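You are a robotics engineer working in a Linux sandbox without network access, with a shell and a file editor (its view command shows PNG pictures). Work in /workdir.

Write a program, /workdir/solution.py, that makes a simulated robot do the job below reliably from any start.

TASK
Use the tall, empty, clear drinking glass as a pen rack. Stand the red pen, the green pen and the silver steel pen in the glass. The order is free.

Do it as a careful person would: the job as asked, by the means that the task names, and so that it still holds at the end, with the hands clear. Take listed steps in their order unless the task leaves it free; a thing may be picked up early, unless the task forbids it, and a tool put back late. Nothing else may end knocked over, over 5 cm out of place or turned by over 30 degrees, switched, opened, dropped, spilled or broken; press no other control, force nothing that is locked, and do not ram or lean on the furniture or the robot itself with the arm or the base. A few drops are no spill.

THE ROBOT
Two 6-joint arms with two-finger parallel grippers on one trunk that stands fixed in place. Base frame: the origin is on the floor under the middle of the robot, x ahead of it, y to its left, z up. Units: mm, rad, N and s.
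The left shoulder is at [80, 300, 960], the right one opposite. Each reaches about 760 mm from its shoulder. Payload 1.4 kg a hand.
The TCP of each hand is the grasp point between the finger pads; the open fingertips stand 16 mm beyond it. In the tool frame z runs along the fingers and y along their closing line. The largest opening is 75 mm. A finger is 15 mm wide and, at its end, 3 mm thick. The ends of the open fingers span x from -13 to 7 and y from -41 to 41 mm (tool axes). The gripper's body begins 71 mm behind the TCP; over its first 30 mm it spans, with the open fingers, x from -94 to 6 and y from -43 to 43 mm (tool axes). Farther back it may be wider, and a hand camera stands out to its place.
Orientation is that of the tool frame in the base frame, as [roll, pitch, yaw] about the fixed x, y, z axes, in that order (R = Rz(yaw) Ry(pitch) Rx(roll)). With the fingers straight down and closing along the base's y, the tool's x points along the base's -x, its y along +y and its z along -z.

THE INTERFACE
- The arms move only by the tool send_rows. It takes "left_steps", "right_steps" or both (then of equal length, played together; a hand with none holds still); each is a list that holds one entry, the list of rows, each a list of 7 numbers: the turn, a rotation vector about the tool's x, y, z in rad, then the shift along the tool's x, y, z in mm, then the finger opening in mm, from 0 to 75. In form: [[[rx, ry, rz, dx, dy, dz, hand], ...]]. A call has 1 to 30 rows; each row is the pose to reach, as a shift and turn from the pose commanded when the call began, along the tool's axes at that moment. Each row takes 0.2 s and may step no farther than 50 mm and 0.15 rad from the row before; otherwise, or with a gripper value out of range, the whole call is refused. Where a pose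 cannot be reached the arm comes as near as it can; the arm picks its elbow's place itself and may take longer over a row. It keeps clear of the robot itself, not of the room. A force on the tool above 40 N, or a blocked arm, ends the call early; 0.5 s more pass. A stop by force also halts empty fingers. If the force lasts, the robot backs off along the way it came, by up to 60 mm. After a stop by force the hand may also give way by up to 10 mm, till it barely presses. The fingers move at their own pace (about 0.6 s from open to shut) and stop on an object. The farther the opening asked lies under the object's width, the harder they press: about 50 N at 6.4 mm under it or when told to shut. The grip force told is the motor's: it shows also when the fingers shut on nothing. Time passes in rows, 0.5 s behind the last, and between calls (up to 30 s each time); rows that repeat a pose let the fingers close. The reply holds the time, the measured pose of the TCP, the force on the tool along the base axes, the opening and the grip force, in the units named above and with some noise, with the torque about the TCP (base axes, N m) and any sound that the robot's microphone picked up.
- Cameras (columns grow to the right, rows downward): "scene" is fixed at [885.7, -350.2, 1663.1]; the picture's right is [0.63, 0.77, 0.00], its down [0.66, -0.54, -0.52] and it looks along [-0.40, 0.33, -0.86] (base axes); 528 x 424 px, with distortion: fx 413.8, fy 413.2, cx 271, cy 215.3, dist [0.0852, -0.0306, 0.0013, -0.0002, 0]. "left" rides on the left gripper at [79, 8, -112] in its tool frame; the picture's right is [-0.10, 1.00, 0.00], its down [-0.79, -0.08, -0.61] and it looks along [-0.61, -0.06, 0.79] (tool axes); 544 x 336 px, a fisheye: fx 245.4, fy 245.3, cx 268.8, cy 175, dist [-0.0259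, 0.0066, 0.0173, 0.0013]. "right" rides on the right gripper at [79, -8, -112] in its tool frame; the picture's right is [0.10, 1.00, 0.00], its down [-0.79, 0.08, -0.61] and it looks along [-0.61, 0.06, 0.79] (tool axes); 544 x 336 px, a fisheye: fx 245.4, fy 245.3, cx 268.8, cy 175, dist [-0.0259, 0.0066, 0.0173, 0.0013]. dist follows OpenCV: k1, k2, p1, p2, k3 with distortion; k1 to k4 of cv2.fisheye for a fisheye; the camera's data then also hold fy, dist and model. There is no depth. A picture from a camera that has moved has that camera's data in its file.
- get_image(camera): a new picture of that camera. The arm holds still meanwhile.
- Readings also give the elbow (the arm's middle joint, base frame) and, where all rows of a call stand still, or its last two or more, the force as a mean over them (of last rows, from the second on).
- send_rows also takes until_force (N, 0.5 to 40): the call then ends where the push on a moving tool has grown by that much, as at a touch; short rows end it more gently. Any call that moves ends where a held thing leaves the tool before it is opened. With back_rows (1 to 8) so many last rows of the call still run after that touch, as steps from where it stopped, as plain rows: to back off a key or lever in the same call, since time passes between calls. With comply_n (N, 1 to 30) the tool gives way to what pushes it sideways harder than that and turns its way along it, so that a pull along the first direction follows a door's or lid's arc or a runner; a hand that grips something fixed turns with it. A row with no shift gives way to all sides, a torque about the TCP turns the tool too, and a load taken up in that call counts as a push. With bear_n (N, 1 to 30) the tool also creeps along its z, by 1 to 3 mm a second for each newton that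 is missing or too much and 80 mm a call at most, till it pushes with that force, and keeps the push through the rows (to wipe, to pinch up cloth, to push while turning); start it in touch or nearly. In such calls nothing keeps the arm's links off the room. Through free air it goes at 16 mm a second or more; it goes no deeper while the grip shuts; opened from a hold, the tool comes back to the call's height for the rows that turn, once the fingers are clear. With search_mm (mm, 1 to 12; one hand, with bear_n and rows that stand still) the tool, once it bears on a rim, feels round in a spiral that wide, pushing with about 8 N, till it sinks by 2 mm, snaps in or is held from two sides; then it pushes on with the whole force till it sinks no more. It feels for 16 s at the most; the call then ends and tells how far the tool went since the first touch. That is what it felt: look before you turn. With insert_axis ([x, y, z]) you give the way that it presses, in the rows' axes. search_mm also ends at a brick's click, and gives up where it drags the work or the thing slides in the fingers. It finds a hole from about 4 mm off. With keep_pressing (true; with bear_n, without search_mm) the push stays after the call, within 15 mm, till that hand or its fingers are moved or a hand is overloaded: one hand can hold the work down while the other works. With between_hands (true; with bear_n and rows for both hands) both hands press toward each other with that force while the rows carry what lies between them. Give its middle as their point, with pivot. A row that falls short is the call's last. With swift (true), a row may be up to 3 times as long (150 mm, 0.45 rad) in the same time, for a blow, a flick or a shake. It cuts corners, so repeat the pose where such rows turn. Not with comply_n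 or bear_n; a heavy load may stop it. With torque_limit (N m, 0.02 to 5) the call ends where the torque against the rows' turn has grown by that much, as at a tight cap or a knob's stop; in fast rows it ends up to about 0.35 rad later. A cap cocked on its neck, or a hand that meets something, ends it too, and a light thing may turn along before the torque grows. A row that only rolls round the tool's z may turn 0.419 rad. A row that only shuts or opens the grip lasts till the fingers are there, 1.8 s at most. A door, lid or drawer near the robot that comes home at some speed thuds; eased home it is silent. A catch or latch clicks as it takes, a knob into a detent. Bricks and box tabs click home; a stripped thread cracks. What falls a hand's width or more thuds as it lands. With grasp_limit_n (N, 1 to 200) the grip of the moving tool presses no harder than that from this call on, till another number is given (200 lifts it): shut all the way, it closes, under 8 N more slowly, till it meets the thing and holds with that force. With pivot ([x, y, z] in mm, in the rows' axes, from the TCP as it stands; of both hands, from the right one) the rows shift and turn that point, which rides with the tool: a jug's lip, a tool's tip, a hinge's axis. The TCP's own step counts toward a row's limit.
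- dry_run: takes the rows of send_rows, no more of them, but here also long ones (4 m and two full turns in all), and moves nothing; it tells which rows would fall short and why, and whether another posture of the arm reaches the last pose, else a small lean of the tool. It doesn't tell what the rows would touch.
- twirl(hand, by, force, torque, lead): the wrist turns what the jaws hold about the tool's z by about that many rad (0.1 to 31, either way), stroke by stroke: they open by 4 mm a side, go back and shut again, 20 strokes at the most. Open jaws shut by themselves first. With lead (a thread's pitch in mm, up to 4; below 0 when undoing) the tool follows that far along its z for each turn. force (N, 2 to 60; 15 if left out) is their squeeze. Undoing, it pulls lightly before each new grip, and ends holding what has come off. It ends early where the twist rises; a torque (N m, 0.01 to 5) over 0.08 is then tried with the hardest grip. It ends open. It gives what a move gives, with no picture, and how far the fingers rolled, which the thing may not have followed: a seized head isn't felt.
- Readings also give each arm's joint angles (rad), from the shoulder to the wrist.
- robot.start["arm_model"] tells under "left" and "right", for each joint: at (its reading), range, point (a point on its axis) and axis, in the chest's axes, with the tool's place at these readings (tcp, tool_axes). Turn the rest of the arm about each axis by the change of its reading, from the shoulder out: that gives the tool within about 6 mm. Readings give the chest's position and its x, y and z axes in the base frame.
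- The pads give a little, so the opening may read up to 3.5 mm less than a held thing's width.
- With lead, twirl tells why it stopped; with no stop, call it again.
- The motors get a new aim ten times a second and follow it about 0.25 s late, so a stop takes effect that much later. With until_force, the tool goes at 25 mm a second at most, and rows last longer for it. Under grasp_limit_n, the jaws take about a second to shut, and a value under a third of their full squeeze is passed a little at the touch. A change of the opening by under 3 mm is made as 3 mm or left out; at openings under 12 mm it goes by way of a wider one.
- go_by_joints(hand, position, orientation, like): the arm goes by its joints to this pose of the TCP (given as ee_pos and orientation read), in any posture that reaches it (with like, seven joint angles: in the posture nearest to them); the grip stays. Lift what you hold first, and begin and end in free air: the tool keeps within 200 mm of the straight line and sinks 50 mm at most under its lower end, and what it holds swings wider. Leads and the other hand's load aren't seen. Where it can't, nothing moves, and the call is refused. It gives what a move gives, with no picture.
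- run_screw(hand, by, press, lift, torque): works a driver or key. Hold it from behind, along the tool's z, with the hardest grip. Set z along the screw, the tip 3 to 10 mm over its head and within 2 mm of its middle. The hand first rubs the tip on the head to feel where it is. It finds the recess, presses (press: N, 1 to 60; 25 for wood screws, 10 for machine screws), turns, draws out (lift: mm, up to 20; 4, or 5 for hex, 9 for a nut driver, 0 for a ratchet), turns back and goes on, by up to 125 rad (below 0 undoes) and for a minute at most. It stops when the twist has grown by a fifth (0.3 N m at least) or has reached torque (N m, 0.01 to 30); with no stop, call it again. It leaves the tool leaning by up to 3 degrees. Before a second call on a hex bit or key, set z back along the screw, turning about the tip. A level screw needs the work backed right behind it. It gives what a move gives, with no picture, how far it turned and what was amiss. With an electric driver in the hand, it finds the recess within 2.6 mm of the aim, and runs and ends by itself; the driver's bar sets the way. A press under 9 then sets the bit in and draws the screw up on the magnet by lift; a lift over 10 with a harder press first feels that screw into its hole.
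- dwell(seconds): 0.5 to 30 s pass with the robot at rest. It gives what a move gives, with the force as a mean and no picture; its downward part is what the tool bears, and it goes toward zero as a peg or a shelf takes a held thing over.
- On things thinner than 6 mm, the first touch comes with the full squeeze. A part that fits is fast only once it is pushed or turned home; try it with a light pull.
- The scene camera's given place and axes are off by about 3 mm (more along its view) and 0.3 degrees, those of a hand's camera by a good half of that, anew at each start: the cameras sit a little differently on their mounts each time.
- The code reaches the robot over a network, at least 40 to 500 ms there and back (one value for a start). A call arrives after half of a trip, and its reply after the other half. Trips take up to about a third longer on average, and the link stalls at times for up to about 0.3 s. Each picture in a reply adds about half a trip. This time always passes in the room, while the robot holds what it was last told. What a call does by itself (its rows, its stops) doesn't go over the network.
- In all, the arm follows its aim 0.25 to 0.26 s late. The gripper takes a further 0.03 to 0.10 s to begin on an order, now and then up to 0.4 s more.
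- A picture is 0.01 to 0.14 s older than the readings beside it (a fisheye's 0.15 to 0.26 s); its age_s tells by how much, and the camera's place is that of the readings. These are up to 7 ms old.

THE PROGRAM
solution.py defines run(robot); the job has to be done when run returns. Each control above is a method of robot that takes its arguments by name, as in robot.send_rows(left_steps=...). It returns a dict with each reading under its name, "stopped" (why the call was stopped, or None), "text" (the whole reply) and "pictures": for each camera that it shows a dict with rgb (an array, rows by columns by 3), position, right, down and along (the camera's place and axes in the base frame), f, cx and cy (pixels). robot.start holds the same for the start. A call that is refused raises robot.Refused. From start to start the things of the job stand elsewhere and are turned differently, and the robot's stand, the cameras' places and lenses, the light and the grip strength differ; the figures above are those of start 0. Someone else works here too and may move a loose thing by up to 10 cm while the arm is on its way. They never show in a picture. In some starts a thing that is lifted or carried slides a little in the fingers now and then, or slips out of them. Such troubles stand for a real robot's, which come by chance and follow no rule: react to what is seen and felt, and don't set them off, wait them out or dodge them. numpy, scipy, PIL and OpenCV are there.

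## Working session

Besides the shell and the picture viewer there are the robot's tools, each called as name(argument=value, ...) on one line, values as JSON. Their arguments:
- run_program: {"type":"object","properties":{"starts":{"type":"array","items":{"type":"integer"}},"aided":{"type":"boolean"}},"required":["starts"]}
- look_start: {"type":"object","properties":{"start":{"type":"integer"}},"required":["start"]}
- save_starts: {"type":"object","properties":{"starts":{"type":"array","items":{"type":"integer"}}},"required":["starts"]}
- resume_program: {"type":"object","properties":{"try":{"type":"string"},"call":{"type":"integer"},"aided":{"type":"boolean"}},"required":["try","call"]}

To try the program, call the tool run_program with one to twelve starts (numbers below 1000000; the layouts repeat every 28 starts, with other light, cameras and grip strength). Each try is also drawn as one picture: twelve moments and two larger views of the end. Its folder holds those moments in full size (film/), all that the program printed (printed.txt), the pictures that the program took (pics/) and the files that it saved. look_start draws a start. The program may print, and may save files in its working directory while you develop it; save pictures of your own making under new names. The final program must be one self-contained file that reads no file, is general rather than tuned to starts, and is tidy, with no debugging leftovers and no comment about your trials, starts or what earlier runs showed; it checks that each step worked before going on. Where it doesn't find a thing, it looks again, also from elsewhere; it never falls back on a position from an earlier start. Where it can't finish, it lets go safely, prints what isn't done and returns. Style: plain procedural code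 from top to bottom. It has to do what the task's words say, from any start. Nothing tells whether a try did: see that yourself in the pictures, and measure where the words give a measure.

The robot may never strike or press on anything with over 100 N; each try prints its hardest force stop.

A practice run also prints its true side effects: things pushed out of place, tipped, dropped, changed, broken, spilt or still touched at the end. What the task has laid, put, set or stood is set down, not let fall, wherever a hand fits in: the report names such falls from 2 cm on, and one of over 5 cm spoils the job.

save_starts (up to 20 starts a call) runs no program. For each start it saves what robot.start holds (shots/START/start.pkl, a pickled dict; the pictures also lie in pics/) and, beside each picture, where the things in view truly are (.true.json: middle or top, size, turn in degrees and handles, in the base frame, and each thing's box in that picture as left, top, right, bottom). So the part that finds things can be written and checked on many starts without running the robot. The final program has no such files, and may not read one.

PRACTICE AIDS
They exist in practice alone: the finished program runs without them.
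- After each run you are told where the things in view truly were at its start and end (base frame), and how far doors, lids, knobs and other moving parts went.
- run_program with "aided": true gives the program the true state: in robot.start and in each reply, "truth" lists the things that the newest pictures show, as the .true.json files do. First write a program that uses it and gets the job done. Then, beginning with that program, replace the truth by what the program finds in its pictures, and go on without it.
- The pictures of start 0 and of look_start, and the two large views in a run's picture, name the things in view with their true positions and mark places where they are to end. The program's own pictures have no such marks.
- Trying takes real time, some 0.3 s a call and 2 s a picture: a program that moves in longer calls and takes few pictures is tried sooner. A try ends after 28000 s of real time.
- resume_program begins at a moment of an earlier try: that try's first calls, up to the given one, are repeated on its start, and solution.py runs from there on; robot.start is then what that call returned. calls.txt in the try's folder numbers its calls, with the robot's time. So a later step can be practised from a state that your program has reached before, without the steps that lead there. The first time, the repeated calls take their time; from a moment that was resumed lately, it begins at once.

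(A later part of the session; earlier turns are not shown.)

View /workdir/tmp/m1.png

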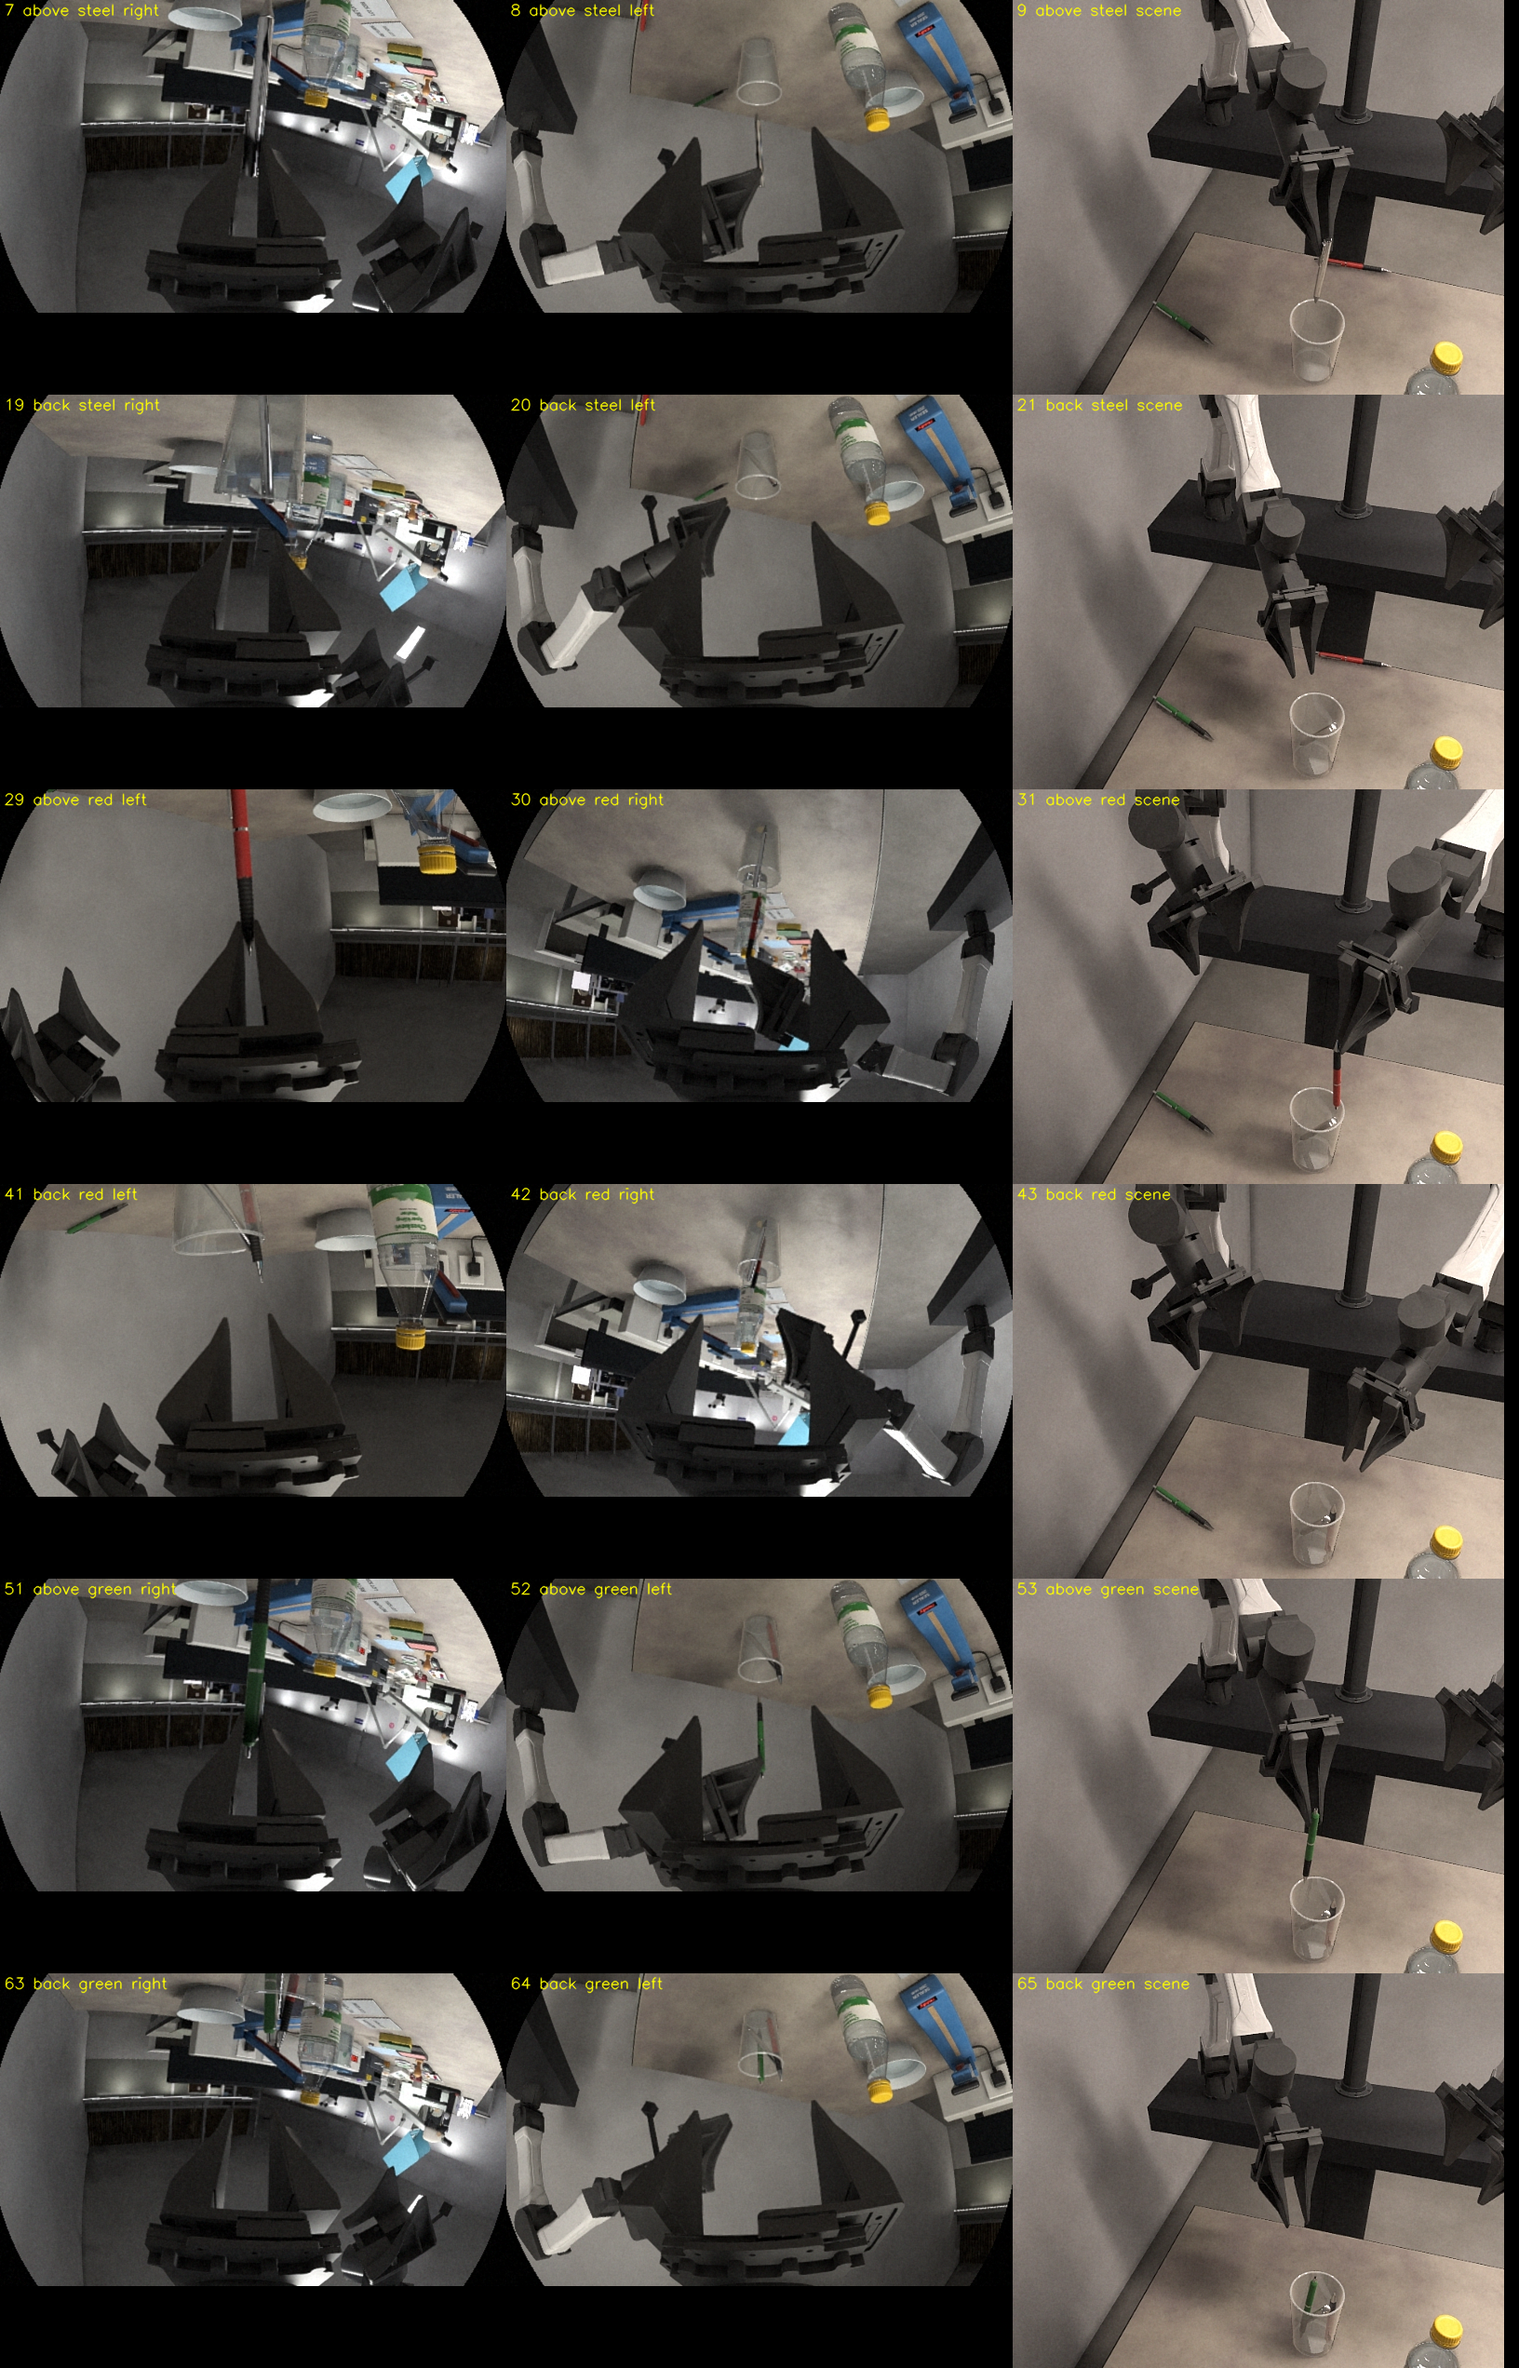

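```bash
cd /workdir && cut -c1-190 runs/004_start2/printed.txt | head -70; echo; cat src/t_sysid.py; cut -c1-170 runs/005_start15/printed.txt | head -60
```

```text
truth [([367.0, 69.0, 785.0], 93.0, 0), ([574.0, -183.0, 785.0], 67.0, 0), ([416.0, -130.0, 785.0], 82.0, 0)] [591.  42.]
truth [([367.0, 69.0, 785.0], 93.0, 0), ([574.0, -183.0, 785.0], 67.0, 0), ([416.0, -130.0, 785.0], 82.0, 0)] [591.  42.]
{'name': 'steel', 'hand': 'right', 'yaw': np.float64(1.4311699866353502), 'lean': np.float64(0.3490658503988659), 'roll': np.float64(0.0), 'ahead': 102.0, 'cost': np.float64(12.6133043189527
    l t 2.5 follow 7 [-0.1 -1.4 -0.8] {} at [309.9, 398.6, 959.2] F [1.7, -0.1, -0.3] open 75.1 0.0  
    r t 7.4 follow 21 [-1.1 -1.4 -2.4] {} at [408.0, -180.7, 839.4] F [0.3, -1.0, 0.5] open 40.0 0.1  
    r t 8.2 follow 1 [-1.  -0.  -2.1] {} at [408.1, -179.3, 839.7] F [0.4, -0.7, -1.8] open 40.0 0.0  
-- hover steel 0
    r t 9.6 follow 2 [6.  0.9 8.1] {} at [415.9, -172.3, 819.0] F [0.0, -1.0, 2.4] open 40.0 0.1  
-- low steel 2
    r t 12.1 follow 10 [-0.6  0.1 19. ] {'until_force': 7} at [409.3, -173.1, 799.9] F [-0.6, -0.2, -0.3] open 40.0 0.1 stopped in row 9 (right hand): the force on the tool changed by as muc
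touch dz [-0.6  0.1  5. ]
-- touch steel 3
    r t 14.1 follow 4 [-0.1  0.5  0. ] {} at [409.2, -172.6, 799.9] F [-1.8, -0.8, 0.3] open 11.1 54.9  
-- shut steel 4
    r t 15.5 follow 3 [-2.9  0.7 -6.2] {} at [406.2, -178.6, 835.6] F [0.1, 0.0, -3.5] open 11.1 54.8  
-- lifted steel 5
    r t 22.6 follow 30 [-4.9 -1.   6.2] {} at [536.3, 8.9, 1072.9] F [-2.0, -1.6, 0.2] open 11.1 55.5  
    r t 23.9 follow 3 [-6.1 -1.9  5.3] {} at [572.4, 32.0, 1045.9] F [-7.3, -4.6, -2.6] open 11.1 55.0  
    r t 24.7 follow 1 [0.3 1.2 0.4] {} at [578.8, 35.1, 1041.0] F [-4.7, -3.1, -0.8] open 11.1 55.1  
    l t 27.8 follow 12 [ 1.6  4.4 -0.1] {} at [482.4, 209.2, 1069.9] F [-7.1, 1.0, -5.0] open 75.1 0.1  
-- above steel 7
    r t 30.3 follow 7 [ 3.7  3.8 10.1] {} at [582.2, 37.7, 960.7] F [-0.4, -0.3, 2.6] open 11.1 55.2  
    r t 31.1 follow 1 [ 0.6  0.5 -0.7] {} at [579.1, 34.4, 949.9] F [-0.8, 1.2, 1.6] open 11.1 54.8  
-- half steel 10
    r t 32.9 follow 3 [-0.2  0.9  0.3] {} at [578.3, 34.8, 915.9] F [-0.4, -0.1, 2.1] open 11.1 55.0  
    r t 34.9 follow 7 [4.3 1.5 9.8] {'until_force': 5} at [582.8, 35.4, 900.4] F [-0.3, -0.1, 4.6] open 11.1 55.4  
tip z 794.8087884950804
-- bottom steel 13
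    r t 37.2 follow 3 [0.4 0.2 0.9] {} at [583.2, 35.6, 901.3] F [0.7, 0.8, 2.5] open 26.2 0.0  
-- released steel 16
    r t 39.6 follow 6 [  0.3  -1.5 -17.8] {} at [536.1, 3.6, 934.0] F [5.4, 3.3, -2.0] open 26.2 0.0  
-- back steel 19
    l t 43.2 follow 12 [ 0.5 -1.8 -1.6] {} at [310.5, 398.2, 958.4] F [5.5, 0.2, 1.9] open 75.1 0.0  
    r t 48.2 follow 21 [-4.8 -3.2 -0.9] {} at [305.2, -403.2, 959.1] F [3.4, -0.8, 0.5] open 26.2 0.2  
truth [([367.0, 69.0, 785.0], 93.0, 0), ([574.0, -183.0, 785.0], 67.0, 0), ([590.0, 43.0, 844.0], -121.0, 62)] [589.  41.]
{'name': 'red', 'hand': 'left', 'yaw': np.float64(4.76474885794452), 'lean': np.float64(0.3490658503988659), 'roll': np.float64(0.0), 'ahead': 120.0, 'cost': np.float64(12.613304318952714)}
    l t 53.9 follow 23 [4.2 3.7 2.3] {} at [368.1, 131.4, 844.1] F [1.5, 0.9, 0.6] open 40.0 0.1  
    l t 54.7 follow 1 [0.6 0.1 0.6] {} at [364.5, 127.8, 842.4] F [-1.3, 1.2, 0.9] open 40.0 0.1  
-- hover red 22
    l t 56.3 follow 3 [ 0.5 -2.1  1.1] {} at [364.7, 119.4, 812.0] F [1.5, 0.7, 1.9] open 40.0 0.0  
-- low red 24
    l t 58.2 follow 8 [-0.8 -1.5 22.8] {'until_force': 7} at [363.4, 120.0, 803.7] F [0.7, 1.1, -0.1] open 40.0 0.1 stopped in row 5 (left hand): the force on the tool changed by as much as 
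touch dz [-0.8 -1.5  8.8]
-- touch red 25
    l t 60.0 follow 4 [-0.1  0.1 -0.1] {} at [363.3, 120.1, 803.6] F [0.2, -0.6, 0.5] open 7.6 55.3  
-- shut red 26
    l t 61.4 follow 3 [-5.8 -2.3 -6.2] {} at [358.1, 125.4, 835.6] F [-1.8, -1.2, -2.7] open 7.6 55.1  
-- lifted red 27
    l t 68.5 follow 30 [-2.5  2.2 13.2] {} at [574.8, 65.4, 1104.6] F [0.5, 1.3, 3.9] open 7.6 55.3  
    l t 69.5 follow 2 [-0.5  0.7 12.9] {} at [581.7, 61.7, 1071.5] F [4.7, -2.3, 4.6] open 7.6 55.2  
    l t 70.3 follow 1 [ 0.4 -0.2  1.1] {} at [582.6, 60.8, 1059.7] F [2.8, -0.5, 2.2] open 7.6 54.7  
    r t 74.0 follow 15 [ 0.8 -4.6  2.2] {} at [500.0, -138.5, 1072.2] F [-10.5, -0.8, -6.7] open 75.1 0.0  
-- above red 29
    l t 76.6 follow 7 [0.2 0.5 0.9] {} at [582.4, 61.5, 969.5] F [-1.5, 0.8, 3.1] open 7.6 55.3  
-- half red 32
    l t 78.3 follow 3 [ 1.1 -0.6  4.4] {} at [583.3, 60.4, 938.0] F [0.4, -0.1, 2.6] open 7.6 54.5  
    l t 80.7 follow 8 [10.  -3.6 28.7] {'until_force': 5} at [592.2, 57.4, 937.3] F [0.8, 0.8, 0.4] open 7.8 54.6 stopped in row 8 (left hand): the force on the tool changed by as much as wa
tip z 813.7087884950804
-- bottom red 35
    l t 82.6 follow 3 [-0.4 -0.1 -0.6] {} at [591.8, 57.3, 936.7] F [-0.7, -0.2, 0.0] open 25.7 0.0  
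-- released red 38
    l t 85.1 follow 6 [ 1.3 -1.3 -2.1] {} at [542.5, 80.8, 985.1] F [5.1, -1.9, -2.0] open 25.7 0.2  
-- back red 41
    r t 89.3 follow 15 [ 1.8  3.1 -1.5] {} at [311.8, -396.9, 958.5] F [3.4, -0.4, 1.6] open 75.1 0.1  
    l t 93.6 follow 18 [ 0.4  1.  -1. ] {} at [310.4, 401.0, 959.0] F [2.1, 0.7, -1.0] open 25.7 0.1  
truth [([602.0, 65.0, 860.0], 6.0, 84), ([574.0, -183.0, 785.0], 67.0, 0), ([594.0, 38.0, 844.0], -135.0, 63)] [589.  42.]
{'name': 'green', 'hand': 'right', 'yaw': np.float64(1.1693705988362009), 'lean': np.float64(0.3490658503988659), 'roll': np.float64(0.0), 'ahead': 120.0, 'cost': np.float64(12.6133043189525
    r t 100.1 follow 27 [-2.2 -8.8  4.6] {} at [548.8, -245.9, 846.4] F [-9.6, 0.4, 0.2] open 40.0 0.0  
    r t 100.9 follow 1 [2.  0.9 0.7] {} at [553.0, -236.2, 842.5] F [-10.2, 0.7, 0.5] open 40.0 0.1  
-- hover green 44

def raw(rig, hand, d, n=1):
    pos, rot = tool_pose(rig, hand)
    rows = [[0, 0, 0] + list(rot.T @ d * (k + 1) / n) + [rig["grip"][hand]] for k in range(n)]
    q0 = joint_angles(rig, hand)
    rig["read"] = rig["robot"].send_rows(**{hand + "_steps": [rows]})
    want = inverse(hand, pos + d, rot)[0] - q0
    print('cmd', d, 'got', (tool_pose(rig, hand)[0] - pos).round(1), 'z', tool_pose(rig, hand)[0][2], 'F', rig["read"][hand + "_force"], 'want', (want / DEG)[1:4].round(1), 'dq', ((joint_angles(rig, hand) - q0) / DEG)[1:4].round(1))


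def run(robot):
    rig = {"robot": robot, "read": robot.start, "grip": {"left": 30.0, "right": 30.0}, "held": {"left": None, "right": None}}
    world = {"standing": {}, "bottle": None}
    truth_world(rig, world)
    hand = "right"
    pos, rot = upright_pose(20 * DEG, 120, np.array([660, -250, 935.]), 0.1, 0)
    travel(rig, world, hand, pos, rot)
    raw(rig, hand, 20 * UP, 2)
    for k in range(7): raw(rig, hand, -8 * UP)
    raw(rig, hand, 0 * UP, 10)
    for k in range(5): raw(rig, hand, 8 * UP)
    for k in range(3): raw(rig, hand, np.array([4., 0, 0]))
    for k in range(3): raw(rig, hand, np.array([-4., 0, 0]))
    for k in range(3): raw(rig, hand, np.array([0, 4., 0]))
    for k in range(3): raw(rig, hand, np.array([0, -4., 0]))
    pos, rot = grasp_pose(np.array([480., -190]), 100 * DEG, 20 * DEG, 0)
    travel(rig, world, hand, pos + hover_offset(rot), rot)
    print('expected z', pos[2])
    raw(rig, hand, -20 * UP, 2)
    for k in range(9): raw(rig, hand, -6 * UP)
    for k in range(8): raw(rig, hand, 6 * UP)
    raw(rig, hand, 20 * UP, 2)
    p, r = tool_pose(rig, hand)
    rig["read"] = robot.send_rows(right_steps=[[[0, 0, 0, 0, 0, 0, 30]] * 15], bear_n=2, insert_axis=list(r.T @ -UP))
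    print(rig["read"]["text"][:700])
    raw(rig, hand, 40 * UP, 3)
truth [([522.0, 167.0, 785.0], 115.0, 0), ([464.0, -100.0, 785.0], -86.0, 0), ([409.0, 152.0, 785.0], -175.0, 0)] [649. -13.]
    r t 4.3 follow 15 [ -2.2  -1.3 -15.8] {} at [648.0, -252.3, 1042.8] F [-1.8, -0.2, -2.6] open 30.2 0.1  
cmd [ 0.  0. 20.] got [ 2.3  0.5 26. ] z 1068.8 F [-3.8, -0.7, -3.1] want [-0.3 -4.1  4.4] dq [-0.4 -4.4  3.6]
cmd [-0. -0. -8.] got [ 0.4  0.2 -2.4] z 1066.4 F [8.3, 0.6, 2.6] want [ 0.1  1.7 -1.8] dq [ 0.   0.7 -0.9]
cmd [-0. -0. -8.] got [-0.9 -0.4 -8.5] z 1057.9 F [6.2, 0.0, 2.8] want [ 0.1  1.7 -1.8] dq [ 0.   1.7 -1.4]
cmd [-0. -0. -8.] got [-0.1  0.3 -6.9] z 1051.0 F [5.9, 0.0, 2.0] want [ 0.1  1.6 -1.8] dq [-0.   1.8 -2. ]
cmd [-0. -0. -8.] got [-0.3 -0.5 -6.5] z 1044.5 F [3.9, -0.1, 1.6] want [ 0.2  1.6 -1.7] dq [ 0.1  1.5 -1.6]
cmd [-0. -0. -8.] got [ 0.1  0.1 -4.2] z 1040.3 F [2.4, -0.3, 2.0] want [ 0.2  1.5 -1.7] dq [-0.   1.3 -1.7]
cmd [-0. -0. -8.] got [ 0.6 -0.5 -3.7] z 1036.6 F [1.3, -0.4, 2.3] want [ 0.3  1.4 -1.7] dq [ 0.1  1.2 -1.8]
cmd [-0. -0. -8.] got [-1.6  0.3 -8.6] z 1028.0 F [1.1, 0.0, 0.9] want [ 0.3  1.4 -1.7] dq [ 0.   1.8 -1.6]
cmd [0. 0. 0.] got [ 0.   0.  -0.3] z 1027.7 F [0.9, 0.4, 1.8] want [0. 0. 0.] dq [ 0.   0.1 -0.1]
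cmd [0. 0. 8.] got [-0.5  0.1  0.4] z 1028.1 F [-5.5, -0.7, -2.5] want [-0.3 -1.4  1.7] dq [-0.  -0.4  0.7]
cmd [0. 0. 8.] got [ 1.5 -0.1  7.9] z 1036.0 F [-4.7, -0.7, -2.9] want [-0.3 -1.4  1.7] dq [-0.1 -1.6  1.4]
cmd [0. 0. 8.] got [0.4 0.6 6.7] z 1042.7 F [-2.3, 0.0, -1.9] want [-0.3 -1.5  1.7] dq [-0.  -1.7  1.9]
cmd [0. 0. 8.] got [0.  0.4 5.1] z 1047.8 F [-4.0, -0.8, -4.5] want [-0.2 -1.5  1.7] dq [-0.  -1.4  1.7]
cmd [0. 0. 8.] got [ 0.  -0.1  6.1] z 1053.9 F [-6.0, -0.7, -4.4] want [-0.2 -1.6  1.8] dq [-0.1 -1.5  1.7]
cmd [4. 0. 0.] got [ 2.3 -0.5  8.6] z 1062.5 F [-4.1, -0.1, -2.0] want [ 0.9 -1.3  0.4] dq [ 0.1 -1.4  0.6]
cmd [4. 0. 0.] got [4.1 0.5 4.3] z 1066.8 F [-5.8, -0.1, -2.0] want [ 0.9 -1.4  0.4] dq [ 0.7 -1.5  0.3]
cmd [4. 0. 0.] got [ 4.   0.8 -0.8] z 1066.0 F [-11.0, -1.5, -2.7] want [ 0.9 -1.4  0.4] dq [ 1.  -1.2  0.3]
cmd [-4.  0.  0.] got [-0.1 -0.2  0.4] z 1066.4 F [4.0, -0.1, 1.5] want [-0.9  1.4 -0.4] dq [-0.  -0.   0.1]
cmd [-4.  0.  0.] got [ -4.4  -0.7 -13. ] z 1053.4 F [8.6, 0.8, 0.4] want [-0.9  1.4 -0.4] dq [-0.1  1.8 -0.1]
cmd [-4.  0.  0.] got [-4.9 -0.4  1.8] z 1055.2 F [4.5, 0.0, 0.4] want [-0.9  1.4 -0.4] dq [-1.2  1.3 -0.1]
cmd [0. 4. 0.] got [-0.5  3.  -0.4] z 1054.8 F [5.2, -0.2, 1.5] want [ 0.1 -0.1  0. ] dq [-0.1  0.2 -0.1]
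cmd [0. 4. 0.] got [-0.4  4.2 -0.4] z 1054.4 F [1.1, 0.2, 0.3] want [ 0.1 -0.1  0. ] dq [-0.   0.1 -0.1]
cmd [0. 4. 0.] got [-0.6  4.4  0.2] z 1054.6 F [-0.1, -0.8, -1.1] want [ 0.1 -0.1  0. ] dq [-0.  0.  0.]
cmd [ 0. -4.  0.] got [ 0.5 -2.6  0. ] z 1054.6 F [3.6, 0.5, 1.8] want [-0.1  0.1 -0. ] dq [ 0.1 -0.1  0. ]
cmd [ 0. -4.  0.] got [ 0.1 -1.9  0.3] z 1054.9 F [4.0, 1.0, 0.7] want [-0.1  0.1 -0. ] dq [-0.   0.  -0.1]
cmd [ 0. -4.  0.] got [ 0.4 -5.2  0.3] z 1055.2 F [3.6, 1.0, 0.6] want [-0.1  0.1 -0. ] dq [ 0.  -0.1  0.2]
    r t 40.1 follow 24 [ 3.3 -0.6  7.2] {} at [485.0, -200.2, 849.0] F [-3.1, 0.7, 1.4] open 30.2 0.1  
expected z 794.866772518252
cmd [ -0.  -0. -20.] got [  1.6  -0.8 -16.6] z 832.4 F [2.6, 0.2, 2.0] want [ 1.7  1.8 -3.5] dq [ 1.5  1.3 -3.1]
cmd [-0. -0. -6.] got [-0.2  0.1 -7.8] z 824.6 F [-2.2, 0.7, 1.7] want [ 0.5  0.5 -1. ] dq [ 0.8  0.5 -1.1]
cmd [-0. -0. -6.] got [-0.3  0.  -4.9] z 819.7 F [-0.1, 0.6, 2.0] want [ 0.6  0.4 -1. ] dq [ 0.4  0.6 -1. ]
cmd [-0. -0. -6.] got [ 0.1 -0.1 -5.5] z 814.2 F [-3.2, -0.1, 2.3] want [ 0.6  0.4 -1. ] dq [ 0.6  0.3 -0.9]
cmd [-0. -0. -6.] got [-0.7  0.2 -7.1] z 807.1 F [0.2, 0.3, 2.1] want [ 0.6  0.4 -1. ] dq [ 0.6  0.7 -1.3]
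cmd [-0. -0. -6.] got [-0.2 -0.3 -5. ] z 802.1 F [-1.3, 0.8, 2.4] want [ 0.6  0.3 -1. ] dq [ 0.5  0.3 -0.7]
cmd [-0. -0. -6.] got [ 1.   0.3 -3.5] z 798.6 F [0.3, -0.3, 3.9] want [ 0.7  0.3 -1. ] dq [ 0.5  0.  -0.7]
cmd [-0. -0. -6.] got [ 0.   0.3 -0.4] z 798.2 F [-1.6, 0.0, 5.5] want [ 0.7  0.3 -0.9] dq [ 0.   0.2 -0.2]
cmd [-0. -0. -6.] got [-0.1  1.  -0.2] z 798.0 F [-2.8, -1.1, 6.7] want [ 0.7  0.3 -0.9] dq [ 0.3 -0.1  0. ]
cmd [-0. -0. -6.] got [ 0.   0.4 -0.5] z 797.5 F [-2.9, -1.0, 9.2] want [ 0.7  0.3 -0.9] dq [ 0.1  0.2 -0.2]
cmd [0. 0. 6.] got [ 0.  -0.3  0.5] z 798.0 F [-0.2, -1.5, 8.2] want [-0.7 -0.3  1. ] dq [-0.  -0.1  0.1]
cmd [0. 0. 6.] got [0.  0.  0.5] z 798.5 F [1.6, -0.5, 5.6] want [-0.7 -0.3  1. ] dq [-0.1 -0.   0.1]
cmd [0. 0. 6.] got [-0.5  0.3  0.4] z 798.9 F [-0.3, -1.1, 2.9] want [-0.7 -0.3  1. ] dq [-0.1  0.   0.1]
cmd [0. 0. 6.] got [-0.2 -0.1  0.6] z 799.5 F [5.3, -1.5, 0.0] want [-0.7 -0.3  1. ] dq [-0.  -0.1  0.2]
cmd [0. 0. 6.] got [-0.6  0.   0.5] z 800.0 F [3.3, -0.7, -2.4] want [-0.7 -0.3  1. ] dq [-0.1  0.   0.2]
cmd [0. 0. 6.] got [-4.4 -0.6  1.3] z 801.3 F [-2.0, 0.2, -1.9] want [-0.6 -0.3  1. ] dq [-0.3  0.1  1.2]
cmd [0. 0. 6.] got [-0.7  0.5  6. ] z 807.3 F [-0.6, -0.3, -2.0] want [-0.6 -0.3  1. ] dq [-0.6 -0.5  1.3]
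cmd [0. 0. 6.] got [-0.7  0.   4.9] z 812.2 F [0.0, 0.3, -1.2] want [-0.6 -0.4  1. ] dq [-0.7 -0.   0.7]
cmd [ 0.  0. 20.] got [ 0.8  0.3 20.9] z 833.1 F [-0.6, 0.2, -1.2] want [-2.  -1.4  3.4] dq [-1.9 -1.8  3.6]
clock: 64.8
left_ee_pos: [396.9, 302.1, 884.8]
left_orientation: [3.136, -0.002, 3.14]
left_force: [0.0, 0.4, 0.0]
left_mean force: [-0.06, 0.14, 0.07]
left_torque: [0.01, 0.02, 0.03]
left_opening: 75.1
left_gripper_force: 0.1
left_joint angles: [-0.003, 0.468, 0.0, 1.627, 1.049, 1.576, -0.005]
left_elbow: [199.0, 300.0, 1196.1]
right_ee_pos: [486.4, -198.8, 801.2]
```

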